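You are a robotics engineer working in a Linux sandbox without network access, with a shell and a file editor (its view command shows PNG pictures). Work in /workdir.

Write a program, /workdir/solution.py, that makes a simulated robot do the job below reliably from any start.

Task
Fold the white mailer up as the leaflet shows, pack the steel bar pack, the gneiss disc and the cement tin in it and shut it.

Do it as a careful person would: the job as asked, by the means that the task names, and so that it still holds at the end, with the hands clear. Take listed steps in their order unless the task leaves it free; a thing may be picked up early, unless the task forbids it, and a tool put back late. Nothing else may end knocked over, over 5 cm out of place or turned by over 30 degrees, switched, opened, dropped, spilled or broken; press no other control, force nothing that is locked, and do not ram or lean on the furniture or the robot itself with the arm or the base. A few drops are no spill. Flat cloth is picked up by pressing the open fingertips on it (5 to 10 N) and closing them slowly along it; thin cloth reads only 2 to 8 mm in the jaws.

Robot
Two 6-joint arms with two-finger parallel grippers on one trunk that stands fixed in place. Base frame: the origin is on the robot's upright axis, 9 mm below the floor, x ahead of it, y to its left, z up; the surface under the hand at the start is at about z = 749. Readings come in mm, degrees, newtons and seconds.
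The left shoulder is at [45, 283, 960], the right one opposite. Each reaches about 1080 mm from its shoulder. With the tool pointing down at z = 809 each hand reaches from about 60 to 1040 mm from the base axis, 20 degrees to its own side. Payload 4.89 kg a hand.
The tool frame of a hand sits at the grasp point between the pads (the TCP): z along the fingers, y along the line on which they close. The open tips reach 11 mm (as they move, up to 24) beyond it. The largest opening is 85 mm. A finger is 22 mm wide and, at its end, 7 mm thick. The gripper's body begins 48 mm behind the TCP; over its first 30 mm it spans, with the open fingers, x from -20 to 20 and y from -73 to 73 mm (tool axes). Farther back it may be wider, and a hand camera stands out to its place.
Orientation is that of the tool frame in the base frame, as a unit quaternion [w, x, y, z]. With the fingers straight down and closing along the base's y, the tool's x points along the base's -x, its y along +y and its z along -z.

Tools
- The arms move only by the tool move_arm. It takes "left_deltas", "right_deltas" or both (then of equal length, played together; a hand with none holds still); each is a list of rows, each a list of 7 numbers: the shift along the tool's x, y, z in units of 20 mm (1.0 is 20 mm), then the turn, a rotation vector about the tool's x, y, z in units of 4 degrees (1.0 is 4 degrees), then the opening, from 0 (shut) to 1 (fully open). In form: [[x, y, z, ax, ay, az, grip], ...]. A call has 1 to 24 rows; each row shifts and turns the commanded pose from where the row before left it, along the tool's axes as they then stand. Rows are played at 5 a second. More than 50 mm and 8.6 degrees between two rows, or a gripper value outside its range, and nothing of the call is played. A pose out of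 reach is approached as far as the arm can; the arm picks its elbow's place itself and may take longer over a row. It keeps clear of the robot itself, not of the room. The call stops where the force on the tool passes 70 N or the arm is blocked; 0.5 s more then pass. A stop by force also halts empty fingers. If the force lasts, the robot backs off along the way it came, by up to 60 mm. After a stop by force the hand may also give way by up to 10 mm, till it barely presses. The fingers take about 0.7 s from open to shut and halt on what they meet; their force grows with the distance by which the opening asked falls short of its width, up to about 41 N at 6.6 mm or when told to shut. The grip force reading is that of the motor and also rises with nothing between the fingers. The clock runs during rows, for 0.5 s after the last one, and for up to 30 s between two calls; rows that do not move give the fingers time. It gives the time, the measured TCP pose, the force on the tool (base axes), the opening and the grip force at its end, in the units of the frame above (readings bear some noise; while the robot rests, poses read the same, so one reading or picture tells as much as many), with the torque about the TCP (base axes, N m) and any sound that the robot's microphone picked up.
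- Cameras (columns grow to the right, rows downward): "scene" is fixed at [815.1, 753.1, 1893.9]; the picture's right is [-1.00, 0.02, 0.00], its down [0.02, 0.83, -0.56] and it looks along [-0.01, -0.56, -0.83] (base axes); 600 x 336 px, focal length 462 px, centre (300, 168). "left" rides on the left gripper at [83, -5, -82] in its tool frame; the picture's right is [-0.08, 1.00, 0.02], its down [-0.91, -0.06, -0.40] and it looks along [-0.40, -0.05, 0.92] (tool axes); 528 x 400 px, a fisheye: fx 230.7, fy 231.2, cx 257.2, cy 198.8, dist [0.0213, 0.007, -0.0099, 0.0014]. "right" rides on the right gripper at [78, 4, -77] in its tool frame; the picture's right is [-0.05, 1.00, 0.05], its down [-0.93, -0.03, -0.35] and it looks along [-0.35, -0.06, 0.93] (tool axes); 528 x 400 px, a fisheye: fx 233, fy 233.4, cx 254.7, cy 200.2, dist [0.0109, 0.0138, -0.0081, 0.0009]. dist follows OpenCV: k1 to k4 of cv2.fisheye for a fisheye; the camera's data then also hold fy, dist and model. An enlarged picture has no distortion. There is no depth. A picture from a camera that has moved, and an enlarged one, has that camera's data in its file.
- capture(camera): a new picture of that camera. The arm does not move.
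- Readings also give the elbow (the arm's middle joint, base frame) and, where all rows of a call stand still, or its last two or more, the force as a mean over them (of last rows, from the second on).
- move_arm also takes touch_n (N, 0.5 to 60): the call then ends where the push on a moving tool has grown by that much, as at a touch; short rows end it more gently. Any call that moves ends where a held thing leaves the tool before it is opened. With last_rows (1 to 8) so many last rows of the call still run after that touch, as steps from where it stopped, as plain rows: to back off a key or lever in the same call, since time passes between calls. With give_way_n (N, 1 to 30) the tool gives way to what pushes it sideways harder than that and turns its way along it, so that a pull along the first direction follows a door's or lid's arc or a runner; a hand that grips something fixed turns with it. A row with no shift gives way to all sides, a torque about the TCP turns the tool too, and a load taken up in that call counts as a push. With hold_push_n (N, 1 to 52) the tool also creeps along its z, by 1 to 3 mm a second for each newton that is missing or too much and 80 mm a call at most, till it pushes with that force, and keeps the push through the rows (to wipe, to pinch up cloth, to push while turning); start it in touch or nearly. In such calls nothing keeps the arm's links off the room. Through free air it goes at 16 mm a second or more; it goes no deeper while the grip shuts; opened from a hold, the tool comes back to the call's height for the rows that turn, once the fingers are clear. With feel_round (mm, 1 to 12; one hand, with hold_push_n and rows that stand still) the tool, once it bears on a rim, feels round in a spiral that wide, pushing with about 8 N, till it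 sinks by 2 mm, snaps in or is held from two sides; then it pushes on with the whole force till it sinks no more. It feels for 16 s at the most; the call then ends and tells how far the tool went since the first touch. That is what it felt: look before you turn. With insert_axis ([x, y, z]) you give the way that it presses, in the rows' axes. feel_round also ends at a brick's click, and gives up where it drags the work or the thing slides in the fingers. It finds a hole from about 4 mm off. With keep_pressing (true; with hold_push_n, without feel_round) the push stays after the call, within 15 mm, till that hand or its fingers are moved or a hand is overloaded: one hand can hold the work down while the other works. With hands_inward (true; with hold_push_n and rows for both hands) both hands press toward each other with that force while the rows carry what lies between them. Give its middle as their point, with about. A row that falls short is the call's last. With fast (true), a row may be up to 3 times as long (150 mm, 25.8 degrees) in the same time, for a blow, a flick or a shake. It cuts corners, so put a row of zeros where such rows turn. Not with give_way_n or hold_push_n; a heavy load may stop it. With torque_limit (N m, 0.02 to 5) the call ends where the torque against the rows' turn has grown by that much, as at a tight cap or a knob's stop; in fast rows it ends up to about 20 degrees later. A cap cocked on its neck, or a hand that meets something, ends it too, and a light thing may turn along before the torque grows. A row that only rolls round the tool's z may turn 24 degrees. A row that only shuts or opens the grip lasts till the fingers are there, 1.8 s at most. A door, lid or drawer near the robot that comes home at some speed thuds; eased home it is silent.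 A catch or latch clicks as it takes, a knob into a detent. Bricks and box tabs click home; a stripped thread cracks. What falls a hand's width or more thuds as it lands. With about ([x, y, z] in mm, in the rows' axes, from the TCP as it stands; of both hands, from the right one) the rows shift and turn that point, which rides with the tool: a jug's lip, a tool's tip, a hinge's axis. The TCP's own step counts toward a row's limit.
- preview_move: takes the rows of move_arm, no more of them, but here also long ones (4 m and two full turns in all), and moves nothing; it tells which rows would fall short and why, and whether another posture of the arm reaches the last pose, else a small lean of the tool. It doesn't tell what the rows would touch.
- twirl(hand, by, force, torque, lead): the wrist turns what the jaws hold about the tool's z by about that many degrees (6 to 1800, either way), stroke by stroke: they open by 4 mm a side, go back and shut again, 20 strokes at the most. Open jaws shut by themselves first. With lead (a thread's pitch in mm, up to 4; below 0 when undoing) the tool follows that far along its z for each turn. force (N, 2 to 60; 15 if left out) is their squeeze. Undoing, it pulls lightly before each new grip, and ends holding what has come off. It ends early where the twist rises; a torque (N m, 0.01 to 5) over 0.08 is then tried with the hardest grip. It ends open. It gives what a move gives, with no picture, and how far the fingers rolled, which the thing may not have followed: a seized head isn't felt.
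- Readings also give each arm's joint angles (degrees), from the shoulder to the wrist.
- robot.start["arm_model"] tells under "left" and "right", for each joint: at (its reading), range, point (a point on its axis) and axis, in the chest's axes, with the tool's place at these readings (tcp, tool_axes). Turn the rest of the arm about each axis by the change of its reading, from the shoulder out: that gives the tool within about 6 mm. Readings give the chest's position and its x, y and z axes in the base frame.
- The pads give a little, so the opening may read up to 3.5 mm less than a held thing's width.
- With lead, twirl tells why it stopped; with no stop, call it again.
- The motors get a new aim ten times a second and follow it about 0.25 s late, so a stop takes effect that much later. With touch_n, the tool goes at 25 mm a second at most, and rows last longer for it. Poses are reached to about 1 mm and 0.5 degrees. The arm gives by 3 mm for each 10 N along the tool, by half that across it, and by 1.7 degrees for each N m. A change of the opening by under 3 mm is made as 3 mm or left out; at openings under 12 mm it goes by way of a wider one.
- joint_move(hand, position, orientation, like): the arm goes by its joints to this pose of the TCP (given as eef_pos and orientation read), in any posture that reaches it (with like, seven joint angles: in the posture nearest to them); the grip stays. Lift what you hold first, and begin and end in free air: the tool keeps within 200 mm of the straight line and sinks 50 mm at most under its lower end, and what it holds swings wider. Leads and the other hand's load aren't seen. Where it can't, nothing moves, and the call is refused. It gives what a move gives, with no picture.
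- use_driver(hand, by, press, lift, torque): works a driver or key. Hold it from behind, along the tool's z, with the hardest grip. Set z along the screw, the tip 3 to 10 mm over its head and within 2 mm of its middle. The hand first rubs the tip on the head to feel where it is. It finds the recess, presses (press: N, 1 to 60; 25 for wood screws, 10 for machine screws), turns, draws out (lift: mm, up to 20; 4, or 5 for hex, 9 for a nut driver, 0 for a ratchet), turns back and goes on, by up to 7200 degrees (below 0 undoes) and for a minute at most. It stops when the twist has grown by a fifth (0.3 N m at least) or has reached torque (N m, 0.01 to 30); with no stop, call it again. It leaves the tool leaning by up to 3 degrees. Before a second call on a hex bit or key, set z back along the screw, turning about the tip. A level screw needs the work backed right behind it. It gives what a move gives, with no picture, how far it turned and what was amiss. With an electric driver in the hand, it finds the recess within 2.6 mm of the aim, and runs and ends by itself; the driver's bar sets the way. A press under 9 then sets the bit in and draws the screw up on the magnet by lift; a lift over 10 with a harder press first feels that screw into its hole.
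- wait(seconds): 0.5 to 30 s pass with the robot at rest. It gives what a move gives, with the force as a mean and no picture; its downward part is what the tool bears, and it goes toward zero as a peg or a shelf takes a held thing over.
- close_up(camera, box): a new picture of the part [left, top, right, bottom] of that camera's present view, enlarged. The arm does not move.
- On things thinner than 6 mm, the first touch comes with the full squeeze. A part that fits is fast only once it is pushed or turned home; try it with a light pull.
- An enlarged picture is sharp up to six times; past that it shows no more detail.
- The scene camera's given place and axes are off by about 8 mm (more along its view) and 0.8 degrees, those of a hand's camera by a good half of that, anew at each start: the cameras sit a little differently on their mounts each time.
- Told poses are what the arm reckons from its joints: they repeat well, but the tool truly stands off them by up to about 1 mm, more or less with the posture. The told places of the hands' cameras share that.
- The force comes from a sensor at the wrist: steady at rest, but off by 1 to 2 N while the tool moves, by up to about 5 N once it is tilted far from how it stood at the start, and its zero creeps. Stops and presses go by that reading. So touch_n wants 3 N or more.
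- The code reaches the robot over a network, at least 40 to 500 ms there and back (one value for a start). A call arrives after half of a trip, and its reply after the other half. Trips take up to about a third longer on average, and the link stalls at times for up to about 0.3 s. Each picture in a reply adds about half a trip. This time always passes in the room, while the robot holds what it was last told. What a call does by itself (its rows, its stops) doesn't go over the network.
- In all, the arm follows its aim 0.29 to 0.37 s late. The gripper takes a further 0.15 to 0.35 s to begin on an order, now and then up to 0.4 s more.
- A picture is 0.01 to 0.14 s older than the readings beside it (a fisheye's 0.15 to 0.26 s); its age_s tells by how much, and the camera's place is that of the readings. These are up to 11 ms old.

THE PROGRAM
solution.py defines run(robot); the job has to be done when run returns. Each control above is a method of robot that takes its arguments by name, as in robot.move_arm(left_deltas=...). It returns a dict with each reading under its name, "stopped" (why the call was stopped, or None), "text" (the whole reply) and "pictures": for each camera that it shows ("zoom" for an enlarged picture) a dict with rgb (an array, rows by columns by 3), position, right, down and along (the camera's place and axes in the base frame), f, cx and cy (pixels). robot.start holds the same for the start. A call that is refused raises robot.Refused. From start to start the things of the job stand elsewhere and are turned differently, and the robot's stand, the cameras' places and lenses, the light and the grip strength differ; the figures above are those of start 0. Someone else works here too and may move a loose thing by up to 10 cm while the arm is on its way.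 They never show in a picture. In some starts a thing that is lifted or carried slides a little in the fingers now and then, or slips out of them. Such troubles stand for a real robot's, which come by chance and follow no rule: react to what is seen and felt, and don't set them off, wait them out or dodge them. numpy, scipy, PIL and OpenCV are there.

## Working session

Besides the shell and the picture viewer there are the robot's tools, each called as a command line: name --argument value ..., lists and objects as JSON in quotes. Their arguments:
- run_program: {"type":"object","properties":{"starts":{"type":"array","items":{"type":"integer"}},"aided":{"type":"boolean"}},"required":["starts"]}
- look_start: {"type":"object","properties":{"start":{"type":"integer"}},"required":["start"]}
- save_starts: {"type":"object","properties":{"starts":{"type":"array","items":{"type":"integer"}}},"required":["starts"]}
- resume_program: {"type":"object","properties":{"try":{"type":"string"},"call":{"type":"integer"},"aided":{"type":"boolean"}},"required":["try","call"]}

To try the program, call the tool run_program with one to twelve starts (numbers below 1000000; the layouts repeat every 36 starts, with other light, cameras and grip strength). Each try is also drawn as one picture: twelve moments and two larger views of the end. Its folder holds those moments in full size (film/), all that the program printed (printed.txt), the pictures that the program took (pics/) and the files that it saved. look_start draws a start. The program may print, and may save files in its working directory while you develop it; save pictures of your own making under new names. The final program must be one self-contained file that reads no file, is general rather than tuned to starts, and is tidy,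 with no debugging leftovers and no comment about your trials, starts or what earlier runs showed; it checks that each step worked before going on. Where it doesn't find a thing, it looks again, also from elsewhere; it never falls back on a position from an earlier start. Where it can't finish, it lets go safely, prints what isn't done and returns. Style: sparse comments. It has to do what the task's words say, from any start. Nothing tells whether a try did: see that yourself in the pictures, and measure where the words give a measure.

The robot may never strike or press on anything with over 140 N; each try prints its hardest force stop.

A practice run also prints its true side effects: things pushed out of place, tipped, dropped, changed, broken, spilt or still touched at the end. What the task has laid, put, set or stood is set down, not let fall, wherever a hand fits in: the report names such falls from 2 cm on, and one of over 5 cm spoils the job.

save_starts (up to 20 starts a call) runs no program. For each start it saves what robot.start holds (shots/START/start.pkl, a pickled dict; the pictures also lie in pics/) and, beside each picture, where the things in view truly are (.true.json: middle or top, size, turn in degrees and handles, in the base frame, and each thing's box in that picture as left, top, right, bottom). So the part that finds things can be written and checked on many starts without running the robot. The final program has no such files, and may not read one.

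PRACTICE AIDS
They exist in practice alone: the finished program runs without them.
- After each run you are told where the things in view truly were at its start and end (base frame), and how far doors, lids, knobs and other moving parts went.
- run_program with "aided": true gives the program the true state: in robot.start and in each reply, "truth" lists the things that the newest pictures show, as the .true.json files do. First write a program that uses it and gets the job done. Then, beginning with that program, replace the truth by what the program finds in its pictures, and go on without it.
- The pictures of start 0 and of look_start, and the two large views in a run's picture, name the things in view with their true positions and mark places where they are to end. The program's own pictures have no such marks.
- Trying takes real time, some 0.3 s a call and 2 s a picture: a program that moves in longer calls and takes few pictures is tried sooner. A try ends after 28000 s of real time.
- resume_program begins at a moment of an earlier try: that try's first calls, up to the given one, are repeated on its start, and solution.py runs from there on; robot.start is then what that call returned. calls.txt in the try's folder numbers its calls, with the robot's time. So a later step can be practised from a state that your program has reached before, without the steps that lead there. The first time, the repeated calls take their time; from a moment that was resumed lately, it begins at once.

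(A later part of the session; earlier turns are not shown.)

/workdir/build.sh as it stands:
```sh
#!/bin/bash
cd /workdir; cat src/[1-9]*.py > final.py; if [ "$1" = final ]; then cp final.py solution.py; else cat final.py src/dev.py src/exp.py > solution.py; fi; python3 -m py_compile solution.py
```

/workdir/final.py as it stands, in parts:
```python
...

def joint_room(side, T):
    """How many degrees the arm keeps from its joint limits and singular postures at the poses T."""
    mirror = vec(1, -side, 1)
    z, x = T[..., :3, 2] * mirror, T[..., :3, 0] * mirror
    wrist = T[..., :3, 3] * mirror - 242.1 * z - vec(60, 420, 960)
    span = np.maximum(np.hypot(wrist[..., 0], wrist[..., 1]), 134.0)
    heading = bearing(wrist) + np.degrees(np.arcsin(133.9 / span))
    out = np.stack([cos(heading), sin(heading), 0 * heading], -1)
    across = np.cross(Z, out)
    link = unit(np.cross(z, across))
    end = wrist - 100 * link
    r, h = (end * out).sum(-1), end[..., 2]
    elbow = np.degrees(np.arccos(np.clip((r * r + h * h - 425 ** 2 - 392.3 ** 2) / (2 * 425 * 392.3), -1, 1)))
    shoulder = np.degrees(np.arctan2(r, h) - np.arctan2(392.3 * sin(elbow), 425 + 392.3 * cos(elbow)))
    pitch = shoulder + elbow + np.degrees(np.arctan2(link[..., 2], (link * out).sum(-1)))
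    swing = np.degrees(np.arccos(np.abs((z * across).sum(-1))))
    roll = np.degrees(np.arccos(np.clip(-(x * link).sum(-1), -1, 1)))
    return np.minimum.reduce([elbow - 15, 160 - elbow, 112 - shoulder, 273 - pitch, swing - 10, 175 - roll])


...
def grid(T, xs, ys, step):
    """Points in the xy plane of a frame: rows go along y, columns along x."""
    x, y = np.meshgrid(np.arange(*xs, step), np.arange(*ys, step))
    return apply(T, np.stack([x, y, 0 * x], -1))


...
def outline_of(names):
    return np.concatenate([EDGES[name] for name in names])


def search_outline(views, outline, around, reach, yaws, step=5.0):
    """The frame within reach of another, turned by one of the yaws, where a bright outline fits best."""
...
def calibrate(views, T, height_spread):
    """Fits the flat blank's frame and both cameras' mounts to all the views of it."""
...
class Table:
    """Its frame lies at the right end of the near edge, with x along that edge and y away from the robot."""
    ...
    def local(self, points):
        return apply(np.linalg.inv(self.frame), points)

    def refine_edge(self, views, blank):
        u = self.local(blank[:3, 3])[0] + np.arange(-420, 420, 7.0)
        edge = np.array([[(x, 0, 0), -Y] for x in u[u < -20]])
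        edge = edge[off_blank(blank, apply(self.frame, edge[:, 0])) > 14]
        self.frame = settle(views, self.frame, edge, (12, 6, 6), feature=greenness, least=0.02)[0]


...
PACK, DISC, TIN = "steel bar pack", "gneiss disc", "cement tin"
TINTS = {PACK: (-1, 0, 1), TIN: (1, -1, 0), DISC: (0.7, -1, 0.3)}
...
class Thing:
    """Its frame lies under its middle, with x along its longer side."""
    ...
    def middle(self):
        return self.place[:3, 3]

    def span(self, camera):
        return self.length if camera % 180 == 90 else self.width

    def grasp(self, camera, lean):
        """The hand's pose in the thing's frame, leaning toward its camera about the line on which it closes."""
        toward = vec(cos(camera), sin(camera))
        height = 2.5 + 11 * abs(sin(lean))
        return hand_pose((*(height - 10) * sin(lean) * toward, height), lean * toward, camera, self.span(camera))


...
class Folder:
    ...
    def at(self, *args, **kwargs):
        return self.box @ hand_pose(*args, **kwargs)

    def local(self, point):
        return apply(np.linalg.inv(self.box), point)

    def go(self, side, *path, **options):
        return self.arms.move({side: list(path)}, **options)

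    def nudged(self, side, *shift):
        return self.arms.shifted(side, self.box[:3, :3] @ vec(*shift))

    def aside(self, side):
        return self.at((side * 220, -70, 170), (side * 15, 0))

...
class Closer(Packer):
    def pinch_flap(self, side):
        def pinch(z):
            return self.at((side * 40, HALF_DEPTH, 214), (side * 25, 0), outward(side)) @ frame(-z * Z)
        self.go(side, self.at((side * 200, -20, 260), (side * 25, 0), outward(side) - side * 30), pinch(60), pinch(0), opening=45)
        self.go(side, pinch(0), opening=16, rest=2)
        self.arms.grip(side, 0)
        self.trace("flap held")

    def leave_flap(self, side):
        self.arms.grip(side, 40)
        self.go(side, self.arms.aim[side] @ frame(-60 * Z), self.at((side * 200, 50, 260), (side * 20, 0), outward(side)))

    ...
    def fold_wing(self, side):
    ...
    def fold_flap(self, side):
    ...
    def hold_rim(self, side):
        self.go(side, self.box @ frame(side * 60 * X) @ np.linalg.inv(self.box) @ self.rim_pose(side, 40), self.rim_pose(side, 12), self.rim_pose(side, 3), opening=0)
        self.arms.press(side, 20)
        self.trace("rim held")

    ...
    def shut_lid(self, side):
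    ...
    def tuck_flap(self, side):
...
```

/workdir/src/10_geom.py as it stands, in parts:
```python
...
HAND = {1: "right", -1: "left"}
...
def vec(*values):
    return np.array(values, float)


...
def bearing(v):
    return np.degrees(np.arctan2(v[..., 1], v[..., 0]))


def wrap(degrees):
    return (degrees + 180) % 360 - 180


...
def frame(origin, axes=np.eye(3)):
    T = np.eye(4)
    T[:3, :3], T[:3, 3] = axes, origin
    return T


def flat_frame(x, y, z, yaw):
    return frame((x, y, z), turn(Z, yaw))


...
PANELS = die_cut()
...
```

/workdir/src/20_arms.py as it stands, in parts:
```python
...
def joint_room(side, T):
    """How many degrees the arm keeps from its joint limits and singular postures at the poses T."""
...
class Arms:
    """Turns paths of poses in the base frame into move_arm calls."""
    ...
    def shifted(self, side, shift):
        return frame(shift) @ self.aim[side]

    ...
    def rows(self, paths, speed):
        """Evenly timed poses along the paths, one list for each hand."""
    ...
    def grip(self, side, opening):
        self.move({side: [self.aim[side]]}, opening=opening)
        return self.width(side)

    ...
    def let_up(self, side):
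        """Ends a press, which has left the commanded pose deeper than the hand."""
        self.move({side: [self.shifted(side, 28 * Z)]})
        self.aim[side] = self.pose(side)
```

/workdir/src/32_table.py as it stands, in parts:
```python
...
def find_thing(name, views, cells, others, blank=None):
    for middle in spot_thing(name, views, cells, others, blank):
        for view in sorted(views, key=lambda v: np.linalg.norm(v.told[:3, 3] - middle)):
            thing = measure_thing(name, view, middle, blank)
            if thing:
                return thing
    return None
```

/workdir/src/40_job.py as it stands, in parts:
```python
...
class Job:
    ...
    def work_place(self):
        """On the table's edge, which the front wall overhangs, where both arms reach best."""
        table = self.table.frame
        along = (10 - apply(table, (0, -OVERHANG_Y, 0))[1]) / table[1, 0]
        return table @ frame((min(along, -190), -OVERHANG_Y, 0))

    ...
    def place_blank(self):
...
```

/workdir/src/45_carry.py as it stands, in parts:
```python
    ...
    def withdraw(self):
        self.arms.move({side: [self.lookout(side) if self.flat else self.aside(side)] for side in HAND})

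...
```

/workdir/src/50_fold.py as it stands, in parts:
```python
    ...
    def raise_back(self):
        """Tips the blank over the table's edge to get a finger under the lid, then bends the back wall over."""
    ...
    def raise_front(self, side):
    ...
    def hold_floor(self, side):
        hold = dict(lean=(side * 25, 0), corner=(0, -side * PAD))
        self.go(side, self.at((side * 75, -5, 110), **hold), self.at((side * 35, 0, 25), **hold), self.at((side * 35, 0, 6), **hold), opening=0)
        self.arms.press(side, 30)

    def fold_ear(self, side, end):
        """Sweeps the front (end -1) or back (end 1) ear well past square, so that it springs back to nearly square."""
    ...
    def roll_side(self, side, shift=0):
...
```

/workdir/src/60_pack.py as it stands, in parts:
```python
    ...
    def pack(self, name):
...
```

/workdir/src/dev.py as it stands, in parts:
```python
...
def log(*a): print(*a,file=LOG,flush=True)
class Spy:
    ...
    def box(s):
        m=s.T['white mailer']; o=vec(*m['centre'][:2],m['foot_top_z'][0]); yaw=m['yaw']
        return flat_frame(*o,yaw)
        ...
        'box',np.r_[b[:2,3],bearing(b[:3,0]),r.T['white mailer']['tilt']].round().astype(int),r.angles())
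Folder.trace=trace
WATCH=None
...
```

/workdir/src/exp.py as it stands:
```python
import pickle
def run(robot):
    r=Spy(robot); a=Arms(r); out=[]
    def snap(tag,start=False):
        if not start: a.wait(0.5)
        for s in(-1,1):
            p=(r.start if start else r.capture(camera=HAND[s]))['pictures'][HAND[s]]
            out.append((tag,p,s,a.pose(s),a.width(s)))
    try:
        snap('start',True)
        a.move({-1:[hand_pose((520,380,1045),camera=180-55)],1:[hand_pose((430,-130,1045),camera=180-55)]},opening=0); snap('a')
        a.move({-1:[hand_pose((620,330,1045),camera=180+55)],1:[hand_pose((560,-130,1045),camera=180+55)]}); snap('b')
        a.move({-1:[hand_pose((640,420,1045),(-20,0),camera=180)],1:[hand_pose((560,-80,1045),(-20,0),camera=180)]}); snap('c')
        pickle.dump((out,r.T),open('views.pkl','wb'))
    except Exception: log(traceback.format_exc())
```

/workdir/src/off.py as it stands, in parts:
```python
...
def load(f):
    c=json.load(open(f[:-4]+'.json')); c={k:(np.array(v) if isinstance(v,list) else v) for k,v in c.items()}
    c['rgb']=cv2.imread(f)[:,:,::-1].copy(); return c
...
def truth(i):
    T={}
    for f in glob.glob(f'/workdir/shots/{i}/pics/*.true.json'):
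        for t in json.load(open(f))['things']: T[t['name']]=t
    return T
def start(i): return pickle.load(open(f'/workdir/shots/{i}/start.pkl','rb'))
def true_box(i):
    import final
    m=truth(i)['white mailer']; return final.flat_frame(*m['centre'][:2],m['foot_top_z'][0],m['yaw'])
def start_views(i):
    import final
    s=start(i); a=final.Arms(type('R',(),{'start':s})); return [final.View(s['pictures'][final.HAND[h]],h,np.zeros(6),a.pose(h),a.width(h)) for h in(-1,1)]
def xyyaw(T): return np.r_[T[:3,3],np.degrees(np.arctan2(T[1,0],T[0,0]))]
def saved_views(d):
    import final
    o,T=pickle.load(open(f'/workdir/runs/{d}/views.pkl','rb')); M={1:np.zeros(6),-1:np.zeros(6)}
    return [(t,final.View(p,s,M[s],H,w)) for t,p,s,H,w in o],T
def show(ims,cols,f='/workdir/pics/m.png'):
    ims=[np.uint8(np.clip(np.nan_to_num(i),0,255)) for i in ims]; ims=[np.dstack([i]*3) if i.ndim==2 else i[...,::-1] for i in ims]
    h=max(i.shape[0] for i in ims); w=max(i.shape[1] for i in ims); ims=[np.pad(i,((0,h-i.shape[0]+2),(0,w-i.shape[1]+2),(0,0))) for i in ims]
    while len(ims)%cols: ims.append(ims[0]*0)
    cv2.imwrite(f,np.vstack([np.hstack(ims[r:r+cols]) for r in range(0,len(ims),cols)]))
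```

```bash
cd /workdir && cat /tmp/t.py; echo ------; cat /tmp/a.py; ls start0/pics; ls pics | head -50
```

```text
import sys,time; sys.path[:0]=['/workdir/src','/workdir']
from off import *; from final import *; import final
sc=[]; final.log=lambda *a: sc.append(a[-1])
np.set_printoptions(precision=0,suppress=True,linewidth=200)
O=outline_of(PANELS); ims=[]; D={}
for i in ['33','29','22','2']+list(range(36)):
    if isinstance(i,str): V=[v for t,v in saved_views(f'030_start{i}')[0]]; i=int(i)
    else: V=start_views(i)
    B=true_box(i); TT=truth(i)
    T=search_outline(V[:2],O,flat_frame(680,200,745,0),450,range(0,360,4),6.); T[2,3]=B[2,3]; T=calibrate(V,T,.3)
    t=Table(V,T); a=t.frame; t.refine_edge(V,T); o=[]; D.setdefault(i,(t,B))
    for n in TINTS:
        m=spot_thing(n,V,t.cells[:135],T); c=np.array(TT[n]['centre'])
        if m is None: o.append('%-26s'%('none %.2f'%sc[-1])); continue
        th=next(filter(None,(measure_thing(n,v,m,T) for v in sorted(V,key=lambda v:np.linalg.norm(v.told[:3,3]-m)))),None)
        o.append('%-26s'%('%.2f d%.0f '%(sc[-1],np.hypot(*(m-c)[:2]))+('nofit' if th is None else 'e%.0f %s'%(np.hypot(*(th.middle-c)[:2]),np.r_[th.length-TT[n]['size'][0],th.width-TT[n]['size'][1],(xyyaw(th.place)[3]-TT[n]['yaw']+90)%180-90][:3 if n==PACK else 1].round().astype(int)))))
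    print('%2d'%i,t.length,xyyaw(np.linalg.inv(a)@t.frame)[[1,3]],*o)
    ims.append(np.minimum(t.room[::-1],255))
pickle.dump(D,open('/workdir/pics/tables.pkl','wb'))
show([i[::2,::2] for i in ims],10)
------
import sys; sys.path.insert(0,'/workdir/src')
from off import *
exec(open('/workdir/src/10_geom.py').read()+open('/workdir/src/20_arms.py').read().replace("return np.minimum.reduce","print(np.round([-heading,shoulder,elbow,pitch,swing,roll],1));return np.minimum.reduce"))
for i in (0,6,7,29):
    s=start(i)
    class R: start=s
    a=Arms(R)
    for h in HAND: joint_room(h,a.pose(h)); print(s[HAND[h]+'_joint angles'],s[HAND[h]+'_eef_pos'],lean_and_roll(a.pose(h)).round(),s['chest position'])
q=[0.15, -0.375, 0.871, 0.278]; joint_room(1,frame([722.2, 18.7, 776.6],Rotation.from_quat(q[1:]+q[:1]).as_matrix())); print([13.5, 51.0, 0.0, 84.8, 149.2, 55.4, -28.9])
P=np.array([[*start(i)['left_eef_pos'],*start(i)['right_eef_pos'],*start(i)['chest position']] for i in range(36)]); print(P.min(0),P.max(0))
000_left.json
000_left.png
000_right.json
000_right.png
000_scene.json
000_scene.png
m.png
tables.pkl
```

View /workdir/start0/pics/000_scene.png

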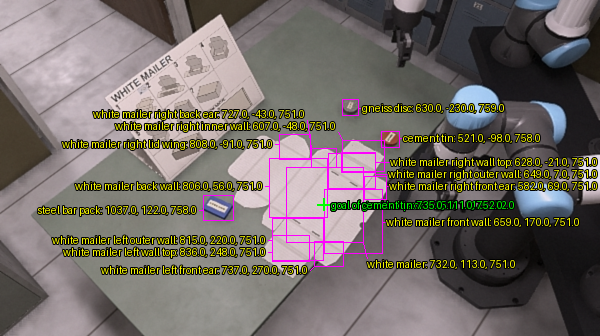

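```bash
cd /workdir && python3 - <<'E'
s=open('src/dev.py').read()
s=s.replace("Folder.trace=trace","""Job.trace=trace
def trace_thing(self,t):
    k=self.arms.robot.T.get(t.name)
    if k: log('   thing',t.name,'err',(t.middle[:2]-k['centre'][:2]),'size',vec(t.length,t.width),vec(*k['size']),'yaw err %.0f'%(wrap(2*(bearing(t.place[:3,0])-k['yaw']))/2) if t.name==PACK else '')
Job.trace_thing=trace_thing""")
open('src/dev.py','w').write(s)
E
./build.sh; cat > /tmp/t.py <<'E'
import sys,time; sys.path[:0]=['/workdir/src','/workdir']
from off import *; from final import *; import final
sc=[]; final.log=lambda *a: sc.append(a[-1])
np.set_printoptions(precision=0,suppress=True,linewidth=200)
O=outline_of(PANELS); ims=[]; D={}
for i in ['33','29','22','2']+list(range(36)):
    t0=time.time()
    if isinstance(i,str): V=[v for t,v in saved_views(f'030_start{i}')[0]]; i=int(i)
    else: V=start_views(i)
    B=true_box(i); TT=truth(i)
    T=search_outline(V[:2],O,flat_frame(680,200,745,0),450,range(0,360,4),6.); T[2,3]=B[2,3]; T=calibrate(V,T,.3)
    t=Table(V,T); a=t.frame; t.refine_edge(V,T); o=[]; D.setdefault(i,(t,B)); found=[]
    for n in TINTS:
        c=np.array(TT[n]['centre'])
        th=find_thing(n,V,t.cells[:135],found,T)
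        if th: found.append(th)
        o.append('%-36s'%(str(sc[-1][:2])+(' nofit' if th is None else ' e%.0f %s'%(np.hypot(*(th.middle-c)[:2]),np.r_[th.length-TT[n]['size'][0],th.width-TT[n]['size'][1],(xyyaw(th.place)[3]-TT[n]['yaw']+90)%180-90][:3 if n==PACK else 1].round().astype(int)))))
    print('%2d'%i,t.length,xyyaw(np.linalg.inv(a)@t.frame)[[1,3]],*o,'%.0fs'%(time.time()-t0))
    ims.append(np.minimum(t.room[::-1],255))
pickle.dump(D,open('/workdir/pics/tables.pkl','wb'))
show([i[::2,::2] for i in ims],10)
E
python3 /tmp/t.py 2>&1 | tail -50
```

```text
33 1195.0 [10. -0.] [0.32] e1 [-1 -7  0]                 [0.41] e1 [1]                        [0.07] e1 [0]                        2s
29 1200.0 [ 0. -0.] [0.26] e1 [-2 -2  0]                 [0.43] e0 [0]                        [0.05] e6 [-3]                       1s
22 1200.0 [ 5. -0.] [0.33] e3 [-7 -2  1]                 [0.38] e1 [0]                        [0.06] e2 [0]                        2s
 2 1200.0 [ 1. -0.] [0.4] e3 [ 1 -3  0]                  [0.4] e2 [-1]                        [0.07] e2 [-3]                       2s
 0 1145.0 [7. 0.] [] nofit                             [0.33] e1 [0]                        [0.05] e4 [-4]                       1s
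 1 1190.0 [10.  1.] [0.51] e1 [0 0 0]                    [0.38] e4 [-4]                       [0.04] e5 [-6]                       1s
 2 1195.0 [ 0. -0.] [0.37] e2 [ 0 -3  0]                 [0.34] e2 [-1]                       [0.03] nofit                         1s
 3 1230.0 [ 3. -0.] [0.45] e1 [-2  2  0]                 [0.34] e2 [-7]                       [0.05] e2 [-1]                       1s
 4 965.0 [ 1. -0.] [0.23] e2 [2 0 0]                    [0.18] e5 [-6]                       [0.06] e3 [1]                        1s
 5 1220.0 [9. 0.] [0.36] e6 [-2 -2  1]                 [] nofit                             [0.07, 0.02] e5 [-3]                 1s
 6 1220.0 [17.  1.] [0.13] e3 [-6 -2  3]                 [0.48] e3 [1]                        [0.06] e2 [-4]                       1s
 7 1195.0 [-5. -1.] [0.43] e3 [-5  1  0]                 [0.32] e3 [-1]                       [0.05] e4 [-3]                       1s
 8 910.0 [4. 0.] [0.45] e1 [1 1 0]                    [0.37] e2 [0]                        [0.02] e6 [-5]                       1s
 9 940.0 [ 3. -0.] [0.3] e2 [0 2 0]                     [0.3] e2 [1]                         [0.04] e9 [-3]                       1s
10 1190.0 [ 2. -0.] [0.4] e4 [-6 -2 -1]                  [0.37] e2 [1]                        [0.05, 0.03] e2 [-2]                 1s
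11 935.0 [4. 0.] [0.38] e1 [0 0 0]                    [] nofit                             [0.06] e1 [-1]                       1s
12 1190.0 [-2. -1.] [0.31] e4 [-1 -1  0]                 [] nofit                             [0.05] e5 [1]                        1s
13 1200.0 [11.  1.] [0.56] e0 [ 0 -2  0]                 [0.55] e1 [1]                        [0.04] e6 [-8]                       1s
14 1015.0 [ 4. -0.] [0.32] e3 [ 0 -4  1]                 [0.35] e3 [0]                        [0.07] e3 [-1]                       1s
15 1185.0 [ 5. -0.] [0.39] e5 [-4 -2  1]                 [0.37] e3 [-8]                       [0.06] e5 [-1]                       1s
16 1210.0 [-0. -0.] [0.39] e10 [-4 -4  0]                [0.25] e6 [2]                        [0.06, 0.04] e7 [-1]                 1s
17 1005.0 [11.  1.] [0.33] e3 [-1  1  0]                 [] nofit                             [0.04] e3 [-2]                       1s
18 1195.0 [5. 0.] [0.32] e5 [-7  0  1]                 [0.35] e4 [1]                        [0.07, 0.04] e4 [-1]                 1s
19 1195.0 [1. 0.] [0.34] e2 [-5 -1 -1]                 [0.37] e3 [-2]                       [0.05] e5 [-2]                       1s
20 1205.0 [6. 0.] [0.3] e5 [-3 -8  0]                  [0.35] e2 [-1]                       [0.07] e2 [-2]                       1s
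21 1205.0 [ 2. -0.] [0.38] e2 [ 0 -1  0]                 [0.35] e5 [-7]                       [0.07] e3 [-3]                       1s
22 1275.0 [ 2. -0.] [] nofit                             [0.27] e2 [1]                        [0.05] e2 [0]                        1s
23 1200.0 [-2. -1.] [0.38] e5 [-1 -2  0]                 [0.35] e5 [0]                        [0.06] e6 [-6]                       1s
24 900.0 [11.  1.] [0.33] e3 [0 1 1]                    [0.46] e6 [-5]                       [0.03] e5 [-2]                       1s
25 1215.0 [ 7. -0.] [0.31] e4 [-6  0 -2]                 [0.48] e2 [-4]                       [0.07] e2 [1]                        1s
26 945.0 [ 6. -0.] [0.36] e2 [-3  1  0]                 [0.18] nofit                         [0.05] e1 [0]                        1s
27 1205.0 [-1. -1.] [0.31] e4 [ 1 -2 -1]                 [] nofit                             [0.04] e6 [-3]                       1s
28 1200.0 [ 0. -0.] [0.35] e4 [ 1 -1 -1]                 [0.45] e3 [-1]                       [0.02] e4 [-7]                       1s
29 1205.0 [ 2. -0.] [0.31] e2 [-3 -1 -1]                 [0.32] e4 [-5]                       [0.05, 0.03] e7 [-3]                 1s
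30 1190.0 [ 8. -0.] [0.27] e6 [-8 -1 -1]                 [0.53] e3 [-1]                       [0.05, 0.03] e3 [1]                  1s
31 1195.0 [ 0. -0.] [0.33] e2 [-1  1  1]                 [0.34] e2 [-1]                       [0.07] e5 [-4]                       1s
32 910.0 [8. 0.] [0.35] e5 [ 0 -3  1]                 [0.17] e3 [-9]                       [0.06] e4 [0]                        1s
33 1075.0 [-13.   0.] [0.28] e6 [-1 -8  1]                 [] nofit                             [0.07] e6 [0]                        1s
34 950.0 [12.  0.] [0.53] e4 [-1 -1  0]                 [0.19] e9 [-8]                       [0.06] e4 [-2]                       1s
35 1195.0 [-5. -0.] [0.26] e8 [-3 -3  0]                 [0.31] e6 [-1]                       [0.04] e6 [2]                        1s
```

View /workdir/pics/m.png

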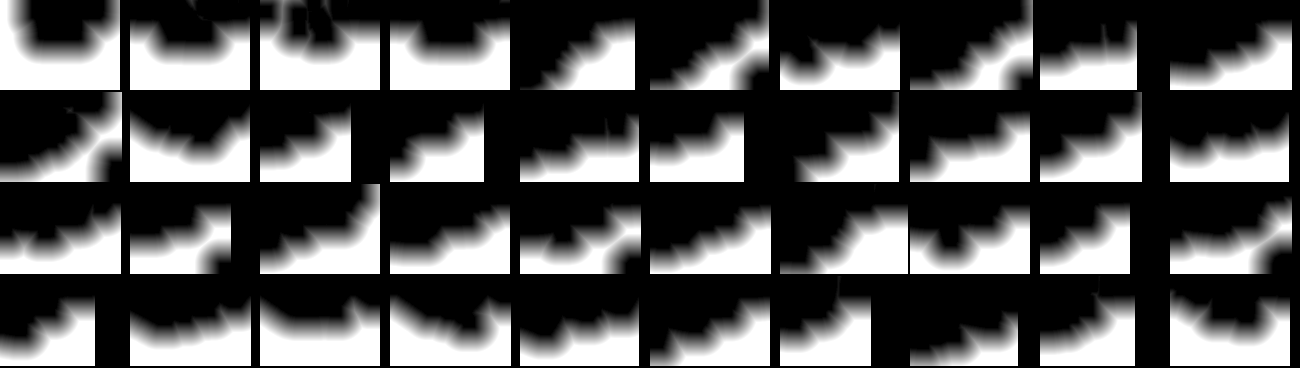

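```bash
cd /workdir && python3 - <<'E'
import sys; sys.path[:0]=['/workdir/src','/workdir']
from off import *
T=truth(0)
for k,v in T.items():
    if 'mailer ' not in k or 'front wall' in k: print(k,v)
s=start(0); print(s.keys()); print(s['text'][:1500])
E
```

```text
white mailer {'name': 'white mailer', 'centre': [732.0, 113.0, 751.0], 'size': [206.0, 123.0, 3.0], 'yaw': -128.0, 'tilt': 0, 'foot_top_z': [749.0, 752.0], 'box': [158, 228, 276, 310]}
steel bar pack {'name': 'steel bar pack', 'centre': [1037.0, 122.0, 758.0], 'size': [72.0, 46.0, 17.0], 'yaw': 152.0, 'tilt': 0, 'foot_top_z': [749.0, 766.0], 'box': [226, 343, 251, 361]}
gneiss disc {'name': 'gneiss disc', 'centre': [630.0, -230.0, 759.0], 'size': [52.0, 52.0, 19.0], 'yaw': 66.0, 'tilt': 0, 'foot_top_z': [749.0, 769.0], 'box': [59, 223, 80, 249]}
cement tin {'name': 'cement tin', 'centre': [521.0, -98.0, 758.0], 'size': [54.0, 54.0, 18.0], 'yaw': 52.0, 'tilt': 0, 'foot_top_z': [749.0, 767.0], 'box': [80, 171, 106, 201]}
white mailer front wall {'name': 'white mailer front wall', 'centre': [659.0, 170.0, 751.0], 'moves': 'turns', 'axis': [0.61, 0.79, 0.0], 'pivot': [683.0, 151.0, 751.0], 'now': 0.0, 'shut_open': [90.0, 0.0], 'box': [183, 204, 294, 277]}
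dict_keys(['stopped', 'text', 'clock', 'left_eef_pos', 'left_orientation', 'left_wrist_force', 'left_wrist_torque', 'left_grip_width', 'left_grip_force', 'left_joint angles', 'left_elbow', 'right_eef_pos', 'right_orientation', 'right_wrist_force', 'right_wrist_torque', 'right_grip_width', 'right_grip_force', 'right_joint angles', 'right_elbow', 'chest position', 'chest axes', 'pictures', 'arm_model'])
clock: 0.0
left_eef_pos: [507.8, 235.1, 1018.4]
left_orientation: [0.0, 0.001, 1.0, 0.0]
left_wrist_force: [0.0, 0.0, 0.0]
left_wrist_torque: [0.0, 0.0, 0.0]
left_grip_width: 85.1
left_grip_force: 0.0
left_joint angles: [6.4, -0.8, 0.0, 109.3, 108.5, 90.0, 6.3]
left_elbow: [52.8, 414.1, 1384.9]
right_eef_pos: [536.7, -161.8, 1057.8]
right_orientation: [0.0, 0.0, 1.0, 0.0]
right_wrist_force: [0.0, 0.0, 0.0]
right_wrist_torque: [0.0, 0.0, 0.0]
right_grip_width: 85.1
right_grip_force: 0.0
right_joint angles: [14.1, 5.7, 0.0, 96.6, 102.3, 90.0, 14.1]
right_elbow: [99.0, -403.0, 1382.9]
chest position: [-0.1, -0.2, 960.0]
chest axes: [[1.0, 0.0001, 0.0], [-0.0001, 1.0, 0.0], [0.0, 0.0, 1.0]]
```

```bash
cd /workdir
cat > src/80_run.py <<'E'

    # ------------------------------------------------------------ the whole job

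    def fold_tray(self):
        arms = self.arms
        self.flat = False
        self.raise_back()
        self.raise_front(-1)
        for side in (-1, 1):
            if side > 0:
                self.hold_floor(-1)
            for end in (-1, 1):
                self.fold_ear(side, end)
            self.go(side, self.aside(side))
            arms.let_up(-side)
            self.go(-side, self.nudged(-side, -side * 30, 0, 70), self.aside(-side))
        self.roll_side(-1)
        self.go(1, *[self.at(p, (45, 0), 0) for p in ((130, 130, 135), (200, 130, 135), (230, 20, 150))], self.aside(1))
        self.roll_side(1)
        arms.grip(-1, 40)
        self.go(-1, self.nudged(-1, -30, 0, 70), self.aside(-1))

    def close(self):
        self.pinch_flap(-1)
        self.fold_wing(1)
        self.leave_flap(-1)
        self.pinch_flap(1)
        self.fold_wing(-1)
        self.hold_rim(-1)
        self.fold_flap(1)
        self.shut_lid(1)
        self.tuck_flap(1)
        self.arms.let_up(-1)
        self.withdraw()
E
cat > src/mock.py <<'E'
"""kinematic mock: reach check of the fixed moves for a given work place"""
import sys; sys.path[:0]=['/workdir/src','/workdir']
from off import *; from final import *; import final, copy
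final.log=lambda *a: None
np.set_printoptions(precision=0,suppress=True,linewidth=220)
TB=pickle.load(open('/workdir/pics/tables.pkl','rb'))
class MArms(Arms):
    def __init__(s,st):
        s.reading=st; s.aim={h:Arms.pose(s,h) for h in HAND}; s.opening={1:85,-1:85}; s.heard='click'; s.carrying=False; s.rec=[]; s.tag=''
    def pose(s,h): return s.aim[h]
    def width(s,h): return s.opening[h]
    def wait(s,t): pass
    def move(s,paths,speed=200,opening=None,rest=0,**o):
        P=s.rows(paths,speed)
        f=sys._getframe(1)
        while f.f_code.co_name in('go','grip','press','let_up'): f=f.f_back
        n=len(next(iter(P.values())))
        s.rec.append((f.f_code.co_name,f.f_lineno,{h:np.array(P.get(h,[s.aim[h]]*n)) for h in HAND},list(P)))
        for h,p in P.items():
            s.aim[h]=p[-1]
            if opening is not None: s.opening[h]=opening
        return False
def job(i):
    j=Job.__new__(Job); j.arms=MArms(start(i)); j.table,j.box=copy.deepcopy(TB[i]); j.flat=True; j.trace=lambda *a:None; j.trace_thing=lambda *a:None
    TT=truth(i); z=j.box[2,3]
    j.things={n:Thing(n,flat_frame(*TT[n]['centre'][:2],z,TT[n]['yaw']*(n==PACK)),*TT[n]['size'][:2]) for n in TINTS}
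    t=j.table; t.length=1200; t.cells=grid(t.frame,(-1200,0),(0,900),5); u,v,_=np.moveaxis(t.local(t.cells),-1,0)
    t.room=ndimage.distance_transform_edt(~((v>700)|((v>480)&(u<-370)&(u>-840))))*5
    return j
def rooms(j):
    R={}
    for n,l,P,moved in j.arms.rec:
        for h in moved:
            m=joint_room(h,P[h]).min(); k=(n,l,HAND[h][0]); R[k]=min(R.get(k,99),m)
    return R
E
./build.sh; cat > /tmp/m.py <<'E'
import sys; sys.path[:0]=['/workdir/src']
from mock import *
for i in range(36):
    j=job(i); W=j.work_place(); u0=j.table.local(W[:3,3])[0]; o=[]
    for du in (-120,-80,-40,0,40,80):
        j.box=W@frame(du*X); j.arms.aim={h:j.aside(h) for h in HAND}; j.arms.rec=[]
        j.fold_tray(); j.close()
        R=rooms(j); k=min(R,key=R.get); o.append('%4.0f %s%d%s'%(R[k],k[0][:7],k[1],k[2]))
    print('%2d'%i,'yaw %.0f u %.0f'%(xyyaw(W)[3],u0),W[:2,3],*o)
E
python3 /tmp/m.py
```

```text
 0 yaw -133 u -478 [620.  10.]  -15 fold_ea1086l  -15 fold_ea1086l  -15 fold_ea1086l  -15 fold_ea1086l  -15 fold_ea1086l   -2 roll_si1116r
 1 yaw -135 u -433 [551.  10.]  -15 fold_ea1086l  -15 fold_ea1086l    0 fold_ea1086l   -1 fold_tr1324r   -7 roll_si1116r  -15 roll_si1116r
 2 yaw -98 u -190 [447.  19.]  -12 raise_f1062l   -5 raise_f1062l    0 raise_f1062l    5 fold_fl1244r   -2 fold_fl1244r   -9 fold_fl1244r
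 3 yaw -133 u -457 [594.  10.]  -15 fold_ea1086l  -15 fold_ea1086l  -15 fold_ea1086l   -8 fold_ea1086l   -0 fold_tr1324r   -7 roll_si1116r
 4 yaw -124 u -401 [539.  10.]    9 raise_f1062l    7 raise_f1062l    7 raise_f1062l    2 roll_si1116r   -4 roll_si1116r   -9 roll_si1116r
 5 yaw -128 u -420 [553.  10.]   -3 fold_ea1086l   12 raise_f1062l    7 fold_tr1324r    2 fold_tr1324r   -4 roll_si1116r  -11 roll_si1116r
 6 yaw -136 u -450 [576.  10.]  -15 fold_ea1086l  -15 fold_ea1086l  -15 fold_ea1086l  -13 fold_ea1086l   -4 roll_si1116r  -11 roll_si1116r
 7 yaw -97 u -190 [446.  81.]  -31 raise_f1062l  -22 raise_f1062l   -9 raise_f1062l   -3 raise_f1062l    2 raise_f1062l    1 fold_fl1244r
 8 yaw -138 u -380 [556.  10.]  -15 fold_ea1086l  -15 fold_ea1086l  -15 fold_ea1086l   -2 fold_tr1324r   -8 fold_tr1324r  -15 roll_si1116r
 9 yaw -123 u -337 [519.  10.]    5 raise_f1062l    4 raise_f1062l    4 raise_f1062l   -0 roll_si1116r   -6 roll_si1116r  -11 roll_si1116r
10 yaw -121 u -316 [494.  10.]   -0 raise_f1062l   -1 raise_f1062l   -0 raise_f1062l   -3 roll_si1116r   -8 roll_si1116r  -13 roll_si1116r
11 yaw -127 u -384 [541.  10.]   12 raise_f1062l   10 raise_f1062l    7 fold_tr1324r    1 roll_si1116r   -5 roll_si1116r  -11 roll_si1116r
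12 yaw -140 u -504 [654.  10.]  -15 fold_ea1086l  -15 fold_ea1086l  -15 fold_ea1086l  -15 fold_ea1086l  -15 fold_ea1086l  -15 fold_ea1086l
13 yaw -127 u -394 [555.  10.]    6 fold_ea1086l   11 raise_f1062l    8 fold_tr1324r    3 roll_si1116r   -3 roll_si1116r   -9 roll_si1116r
14 yaw -144 u -633 [736.  10.]  -15 raise_b1032l  -15 raise_b1050r  -15 raise_b1054l  -15 fold_ea1086l  -15 fold_ea1086l  -15 fold_ea1086l
15 yaw -103 u -190 [464.  14.]  -10 raise_f1062l   -5 raise_f1062l   -0 raise_f1062l    5 raise_f1062l    1 fold_fl1244r   -6 fold_fl1244r
16 yaw -126 u -417 [542.  10.]   11 raise_f1062l    9 raise_f1062l    8 roll_si1116r    2 roll_si1116r   -4 roll_si1116r  -10 roll_si1116r
17 yaw -132 u -493 [586.  10.]  -15 fold_ea1086l  -15 fold_ea1086l  -15 fold_ea1086l    4 fold_tr1324r   -1 fold_tr1324r   -8 roll_si1116r
18 yaw -122 u -290 [487.  10.]   -0 raise_f1062l   -1 raise_f1062l   -1 raise_f1062l   -5 roll_si1116r  -11 roll_si1116r  -15 roll_si1116r
19 yaw -128 u -418 [563.  10.]  -15 fold_ea1086l    7 fold_ea1086l    9 fold_tr1324r    3 roll_si1116r   -3 roll_si1116r   -9 roll_si1116r
20 yaw -139 u -356 [506.  10.]  -15 fold_ea1086l    3 fold_ea1086l   -1 fold_tr1324r   -8 fold_tr1324r  -13 roll_si1116r  -30 roll_si1116r
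21 yaw -124 u -289 [493.  10.]    2 raise_f1062l    1 raise_f1062l    0 raise_f1062l   -5 roll_si1116r  -10 roll_si1116r  -15 roll_si1116r
22 yaw -130 u -445 [594.  10.]  -15 fold_ea1086l  -15 fold_ea1086l  -15 fold_ea1086l    7 fold_tr1324r    1 roll_si1116r   -5 roll_si1116r
23 yaw -128 u -457 [573.  10.]  -15 fold_ea1086l   -1 fold_ea1086l   11 fold_tr1324r    5 roll_si1116r   -1 roll_si1116r   -7 roll_si1116r
24 yaw -139 u -416 [554.  10.]  -15 fold_ea1086l  -15 fold_ea1086l  -15 fold_ea1086l   -1 fold_tr1324r   -7 fold_tr1324r  -15 roll_si1116r
25 yaw -124 u -288 [499.  10.]    2 raise_f1062l    1 raise_f1062l    1 raise_f1062l   -4 roll_si1116r  -10 roll_si1116r  -15 roll_si1116r
26 yaw -123 u -365 [519.  10.]    5 raise_f1062l    4 raise_f1062l    3 raise_f1062l   -0 roll_si1116r   -6 roll_si1116r  -11 roll_si1116r
27 yaw -101 u -190 [424.  25.]  -27 raise_f1062l  -10 raise_f1062l   -4 raise_f1062l    1 raise_f1062l   -3 fold_ea1086r  -10 fold_fl1244r
28 yaw -97 u -190 [433.  73.]  -37 raise_f1066l  -20 raise_f1062l   -8 raise_f1062l   -2 raise_f1062l    3 raise_f1062l   -2 fold_fl1244r
29 yaw -100 u -190 [408. 123.]  -56 raise_b1032l -108 raise_f1066l  -45 raise_f1066l  -19 raise_f1062l   -8 raise_f1062l   -2 raise_f1062l
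30 yaw -105 u -190 [472.  40.]  -14 raise_f1062l   -9 raise_f1062l   -5 raise_f1062l   -0 raise_f1062l    4 fold_ea1086r   -1 fold_ea1086r
31 yaw -121 u -261 [498.  10.]    0 raise_f1062l   -0 raise_f1062l    0 raise_f1062l   -2 roll_si1116r   -8 roll_si1116r  -12 roll_si1116r
32 yaw -128 u -418 [576.  10.]  -15 fold_ea1086l   -1 fold_ea1086l   11 fold_tr1324r    5 fold_tr1324r   -0 roll_si1116r   -6 roll_si1116r
33 yaw -140 u -396 [561.  10.]  -15 fold_ea1086l  -15 fold_ea1086l  -15 fold_ea1086l  -15 fold_ea1086l   -8 fold_tr1324r  -14 roll_si1116r
34 yaw -136 u -426 [594.  10.]  -15 fold_ea1086l  -15 fold_ea1086l  -15 fold_ea1086l  -15 fold_ea1086l   -2 fold_tr1324r   -8 roll_si1116r
35 yaw -99 u -190 [428.  80.]  -50 raise_f1066l  -58 raise_f1062l  -12 raise_f1062l   -6 raise_f1062l   -0 raise_f1062l   -1 fold_fl1244r
```

```bash
cd /workdir && cat >> src/mock.py <<'E'
import inspect
exec(inspect.getsource(joint_room).replace('def joint_room','def room_parts').replace('np.minimum.reduce([elbow - 15,','np.array([np.where(elbow>15,elbow-15,810.3-np.hypot(r,h)),'))
PN=['far','near','shoulder','pitch','swing','roll']
def rooms(j):
    R={}
    for n,l,P,moved in j.arms.rec:
        for h in moved:
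            m=room_parts(h,P[h]).min(1)
            for q,x in zip(PN,m):
                k='%s:%d%s/%s'%(n[:9],l,HAND[h][0],q); R[k]=min(R.get(k,99),x)
    return R
def bad(j,lim=2): 
    R=rooms(j); return ' '.join('%s %.0f'%(k,R[k]) for k in sorted(R,key=R.get) if R[k]<lim)
E
cat > /tmp/m.py <<'E'
import sys; sys.path[:0]=['/workdir/src']
from mock import *
for i,dus in ((14,(0,80,160,240)),(12,(40,120)),(33,(0,60)),(20,(-40,0)),(18,(-60,0)),(29,(0,60)),(27,(0,)),(35,(0,60))):
    j=job(i); W=j.work_place(); u0=j.table.local(W[:3,3])[0]; o=[]
    print('%2d'%i,'yaw %.0f u %.0f'%(xyyaw(W)[3],u0),W[:2,3],j.table.local(vec(0,0,0)))
    for du in dus:
        j.box=W@frame(du*X); j.arms.aim={h:j.aside(h) for h in HAND}; j.arms.rec=[]
        j.fold_tray(); j.close()
        print('   ',du,j.box[:2,3],bad(j)[:330])
E
python3 /tmp/m.py; python3 -c "
import sys; sys.path[:0]=['/workdir/src']
from off import *
print([j['range'] for j in start(0)['arm_model']['left']['joints']] if 'joints' in start(0)['arm_model']['left'] else start(0)['arm_model']['left'])"; grep -n "" final.py | sed -n '1062p;1066p;1086p;1116p;1244p;1324p'
```

```text
14 yaw -144 u -633 [736.  10.] [ -35. -349. -739.]
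    0 [736.  10.] fold_ear:1086l/far -196 fold_ear:1087l/far -158 leave_fla:1221l/far -118 fold_wing:1232l/far -112 roll_side:1116l/far -92 pinch_fla:1214l/far -79 roll_side:1120l/far -70 fold_wing:1233l/far -67 fold_ear:1090l/far -52 pinch_fla:1215l/far -38 pinch_fla:1216l/far -38 leave_fla:1220l/far -38 fold_tray:1320l/far -32 fold_wing:1236l/f
    80 [672. -38.] fold_ear:1086l/far -145 fold_ear:1087l/far -109 leave_fla:1221l/far -74 fold_wing:1232l/far -67 roll_side:1116l/far -38 pinch_fla:1214l/far -31 fold_wing:1233l/far -26 roll_side:1120l/far -18 fold_ear:1090l/far -3 pinch_fla:1215l/far -1 pinch_fla:1216l/far -1 leave_fla:1220l/far -1
    160 [607. -85.] fold_ear:1086l/far -98 fold_ear:1087l/far -65 leave_fla:1221l/far -34 fold_wing:1232l/far -28 fold_tray:1324r/near -2 roll_side:1116r/near -2
    240 [ 543. -133.] fold_ear:1086l/far -55 fold_ear:1087l/far -25 roll_side:1116r/near -18 roll_side:1120r/near -10 fold_tray:1324r/near -6 fold_ear:1086r/near -6 roll_side:1136r/near -2 fold_ear:1087r/near -0 fold_ear:1090r/near -0 leave_fla:1221l/far 1 roll_side:1137r/near 2
12 yaw -140 u -504 [654.  10.] [   4. -332. -734.]
    40 [623. -16.] fold_ear:1086l/far -75 fold_ear:1087l/far -40 leave_fla:1221l/far -9 fold_wing:1232l/far -1
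    120 [562. -67.] fold_ear:1086l/far -29 roll_side:1116r/near -7 fold_tray:1324r/near -7 roll_side:1120r/near -1 fold_ear:1086r/near -1 fold_ear:1087l/far 1 roll_side:1136r/near 2
33 yaw -140 u -396 [561.  10.] [  40. -273. -736.]
    0 [561.  10.] fold_ear:1086l/far -9 fold_tray:1324r/near -1 roll_side:1116r/near 1
    60 [515. -29.] fold_tray:1324r/near -10 roll_side:1116r/near -9 fold_ear:1086r/near -7 roll_side:1120r/near -3 roll_side:1136r/near -3
20 yaw -139 u -356 [506.  10.] [  31. -246. -734.]
    -40 [536.  36.] fold_tray:1324r/near -1 fold_ear:1086r/near 1 roll_side:1116r/near 1
    0 [506.  10.] fold_tray:1324r/near -8 fold_ear:1086r/near -6 roll_side:1116r/near -5 roll_side:1136r/near -2 roll_side:1120r/near 0
18 yaw -122 u -290 [487.  10.] [ -20. -326. -746.]
    -60 [519.  61.] raise_fro:1062l/near -1
    0 [487.  10.] roll_side:1116r/near -5 fold_tray:1324r/near -1 roll_side:1120r/near -0 raise_fro:1062l/near 0
29 yaw -100 u -190 [408. 123.] [  -1. -302. -741.]
    0 [408. 123.] raise_fro:1062l/pitch -19 raise_fro:1062l/near -15 raise_fro:1066l/near -9 raise_fro:1070l/near -8 raise_bac:1032l/near -7 raise_fro:1066l/pitch -5 raise_bac:1054l/near -2
    60 [398.  64.] raise_fro:1062l/near -5 raise_fro:1066l/near -1 raise_fro:1070l/near 0 raise_bac:1032l/near 0 fold_ear:1086l/near 2
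27 yaw -101 u -190 [424.  25.] [ -86. -331. -734.]
    0 [424.  25.] raise_fro:1062l/near 1
35 yaw -99 u -190 [428.  80.] [ -45. -330. -733.]
    0 [428.  80.] raise_fro:1062l/near -6 raise_fro:1066l/near -1 raise_bac:1032l/near 0 raise_fro:1070l/near 1
    60 [418.  20.] fold_ear:1086r/near 1 fold_flap:1244r/pitch 2
{'at': [6.36, -0.81, 0.0, 109.33, 108.52, 90.01, 6.27], 'range': [[-170.0, 170.0], [-95.0, 112.0], [0.0, 0.0], [2.0, 164.0], [-66.0, 273.0], [-170.0, 170.0], [-175.0, 175.0]], 'point': [[60.0, 420.0, 0.0], [44.7, 282.8, 0.0], [44.7, 282.8, 0.0], [53.2, 413.7, 425.0], [422.7, 372.5, 300.5], [408.6, 246.3, 300.5], [508.0, 235.2, 200.5]], 'axis': [[0.0, 0.0, -1.0], [0.1108, 0.9938, 0.0], [0.0, 0.0, 0.0], [0.1108, 0.9938, 0.0], [-0.1108, -0.9938, 0.0], [0.9938, -0.1108, 0.0001], [-0.0001, -0.0002, 1.0]], 'slides': [False, False, False, False, False, False, False], 'tcp': [508.0, 235.3, 58.4], 'tool_axes': [[-1.0, 0.0017, -0.0001], [0.0017, 1.0, 0.0002], [0.0001, 0.0002, -1.0]]}
1062:        arms.move({-side: [self.at((-side * 70, 0, 110), **hold), self.at((-side * 35, 14, 30), **hold), self.at((-side * 35, 14, 6), **hold)],
1066:        self.go(side, *path, speed=90)
1086:        self.go(side, frame(90 * Z) @ sweep(-15, 120), start)
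1116:        self.go(s, self.at((s * 262, 0, 110), (s * 20, 0)), push(14, 155, 30), push(15, 131, 30), opening=0)
1244:        self.go(side, *[self.flap_pose(side, a) for a in np.linspace(10, 88, 8)])
1324:        self.go(1, *[self.at(p, (45, 0), 0) for p in ((130, 130, 135), (200, 130, 135), (230, 20, 150))], self.aside(1))
```

```bash
cd /workdir && cat >> src/mock.py <<'E'
def sim_place(j,out):
    def pick(name,side,camera,lean):
        t=j.things[name]; g=t.place@t.grasp(camera,lean); j.go(side,g@frame(-100*Z),opening=85); j.go(side,g,opening=t.span(camera)); j.go(side,j.arms.shifted(side,30*Z))
        out.append('%s%s/%d%s'%(HAND[side][0].upper(),name.split()[-1],lean,j.table.local(t.middle)[:2].round().astype(int))); return True
    def slide(nooks,route):
        out.append('<%s %d>'%(','.join(n[0][:2] for n in nooks.values()),len(route))); j.box=route[-1]
    j.pick=pick; j.slide=slide; j.study_blank=lambda:None
    j.place_blank()
E
cat > /tmp/m.py <<'E'
import sys,time; sys.path[:0]=['/workdir/src']
from mock import *
for i in range(36):
    j=job(i); out=[]; t0=time.time()
    try:
        sim_place(j,out); out.append('|'); j.flat=False
        for n in (PACK,DISC,TIN): j.pack(n)
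    except Failed as e: out.append('FAILED '+str(e))
    print(i,' '.join(out),'%.0fs'%(time.time()-t0))
E
python3 /tmp/m.py
```

```text
0 Rdisc/0[-309  251] Rtin/0[-332   81] <wi,wi 14> | Lpack/-40[-844  310] Lpack/15[-840  240] Rdisc/15[-120  260] Rtin/15[-120   80] 0s
1 Rtin/0[-482  367] Rpack/0[-186  196] <wi,wi 19> | Rpack/15[-80 200] Ldisc/15[-913  171] Rtin/15[-280  520] 0s
2 Rpack/0[-234  267] FAILED there is no way to move the cement tin aside 0s
3 Rdisc/0[-310   97] Rpack/0[-196   84] Ltin/0[-860   73] <wi,wi 13> | Rpack/15[-100  260] Rdisc/15[-100  140] Ltin/15[-880   60] 0s
4 Rpack/0[-301  167] Rdisc/0[-167   73] <wi,wi 23> | Rpack/15[-280  520] Rdisc/15[-160  520] Ltin/15[-985  211] 0s
5 Rpack/0[-209  358] Rdisc/0[-274   78] <wi,fr 21> | Rpack/15[-60 360] Rdisc/15[-60  80] Ltin/15[-1008    66] 0s
6 Rtin/0[-237  323] Rdisc/0[-205  106] <wi,wi 11> | Lpack/-40[-960  160] Lpack/15[-960  160] Rdisc/15[-100  100] Rtin/15[-100  320] 0s
7 Rdisc/0[-255  178] FAILED there is no way to move the cement tin aside 0s
8 Rpack/0[-123  255] Rtin/0[-202  152] <wi,wi 18> | Rpack/15[-120  520] Ldisc/15[-931  157] Rtin/15[-240  520] 0s
9 Rpack/0[-321  112] Rtin/0[-239   56] <wi,wi 28> | Rpack/15[-260  520] Ldisc/15[-962  182] Rtin/15[-120  520] 0s
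10 Rtin/0[-212   90] Rdisc/0[-341   67] <wi,wi 23> | Lpack/15[-1006   143] Rdisc/15[-100  540] Rtin/15[-220  520] 0s
11 Rdisc/0[-380  114] Rpack/0[-278  113] <wi,fr 35> | Rpack/15[-160  520] Rdisc/15[-280  520] Ltin/15[-956   89] 0s
12 Rpack/0[-319  272] Rdisc/0[-254   82] <wi,wi 11> | Rpack/15[-140  280] Rdisc/15[-140   80] Ltin/-40[-850  270] Ltin/15[-860  160] 0s
13 Rpack/0[-275  301] Rtin/0[-223  128] <wi,wi 14> | Rpack/15[-240  520] Ldisc/15[-900  191] Rtin/15[-120  540] 0s
14 Rdisc/0[-343   68] Lpack/15[-867   58] <wi,wi 16> | Rpack/15[-280  300] Rdisc/15[-280   60] Rtin/15[-289  192] 0s
15 Rpack/0[-165  211] Rdisc/15[-301   82] <wi,wi 33> | Rpack/15[-80 520] Ldisc/15[-280  520] Ltin/15[-911   98] 1s
16 Rdisc/0[-249  280] Rtin/0[-356   71] <wi,wi 17> | Lpack/15[-984  131] Rdisc/15[-60 280] Rtin/15[-60  80] 0s
17 Rpack/0[-343  250] Rdisc/0[-285   55] <wi,wi 14> | Rpack/15[-140  260] Rdisc/15[-140   60] Ltin/-40[-1023   283] Ltin/15[-960  220] 0s
18 Rdisc/0[-136  106] Rtin/0[-281  103] <wi,wi 26> | Lpack/15[-911  210] Rdisc/15[-160  520] Rtin/15[-280  540] 0s
19 Rtin/0[-297  224] Rdisc/0[-382   54] <wi,wi 25> | Lpack/15[-951   92] Rdisc/15[-60  60] Rtin/15[-60 220] 0s
20 Rdisc/0[-317  256] Rtin/0[-245  169] <wi,fr 25> | Lpack/24[-852  287] Lpack/15[-840  260] Rdisc/15[-280  540] Rtin/15[-160  540] 0s
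21 Rdisc/0[-290  282] Rpack/0[-284   64] <wi,wi 35> | Rpack/15[-100  520] Rdisc/15[-220  520] Ltin/15[-948   48] 0s
22 Rdisc/0[-226  171] Rtin/0[-276   86] <wi,wi 17> | Lpack/24[-825  306] Lpack/15[-800  280] Rdisc/15[-80 180] Rtin/15[-80  60] 0s
23 Rpack/0[-288  289] Rtin/0[-255   67] <wi,wi 15> | Rpack/15[-100  280] Ldisc/15[-956  233] Rtin/15[-100   60] 0s
24 Rpack/0[-304  140] Rtin/0[-181   46] <wi,wi 16> | Rpack/15[-60 140] Ldisc/15[-923  143] Rtin/15[-60 260] 0s
25 Rtin/0[-361  345] Rdisc/0[-309  185] <wi,wi 29> | Lpack/15[-892  158] Rdisc/15[-140  520] Rtin/15[-260  520] 0s
26 Rpack/0[-321  278] Rdisc/0[-190  187] <wi,wi 17> | Rpack/15[-280  520] Rdisc/15[-160  520] Ltin/15[-962  135] 0s
27 Rpack/0[-366   53] Rdisc/0[-499   40] <fr,wi 52> | Rpack/15[-180  520] Rdisc/15[-60 540] Ltin/15[-960  182] 0s
28 Rtin/0[-210  169] Rpack/0[-270   78] <wi,wi 30> | Rpack/15[-60 560] Ldisc/15[-871  255] Rtin/15[-160  520] 0s
29 Rpack/0[-241  298] Rtin/0[-363  274] <wi,wi 28> | Rpack/15[-180  520] Ldisc/15[-862  328] Rtin/15[-60 520] 0s
30 Rtin/0[-135  135] FAILED there is no way to move the gneiss disc aside 0s
31 Rtin/0[-400  198] Rpack/0[-348   81] <wi,wi 35> | Rpack/15[-160  540] Ldisc/15[-947   85] Rtin/15[-280  540] 0s
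32 Rpack/0[-397  258] Rdisc/0[-290  120] <wi,wi 18> | Rpack/15[-280  520] Rdisc/15[-60 120] Ltin/15[-932   67] 0s
33 Rdisc/0[-205  283] Rtin/0[-246  117] <wi,wi 18> | Lpack/15[-899  102] Rdisc/15[-220  520] Rtin/15[-100  520] 0s
34 Rdisc/0[-285  194] Rpack/0[-202  176] <wi,wi 12> | Rpack/15[-60  80] Rdisc/15[-60 200] Ltin/24[-969  166] Ltin/15[-940  140] 0s
35 Rtin/0[-288  199] FAILED there is no way to move the gneiss disc aside 0s
```

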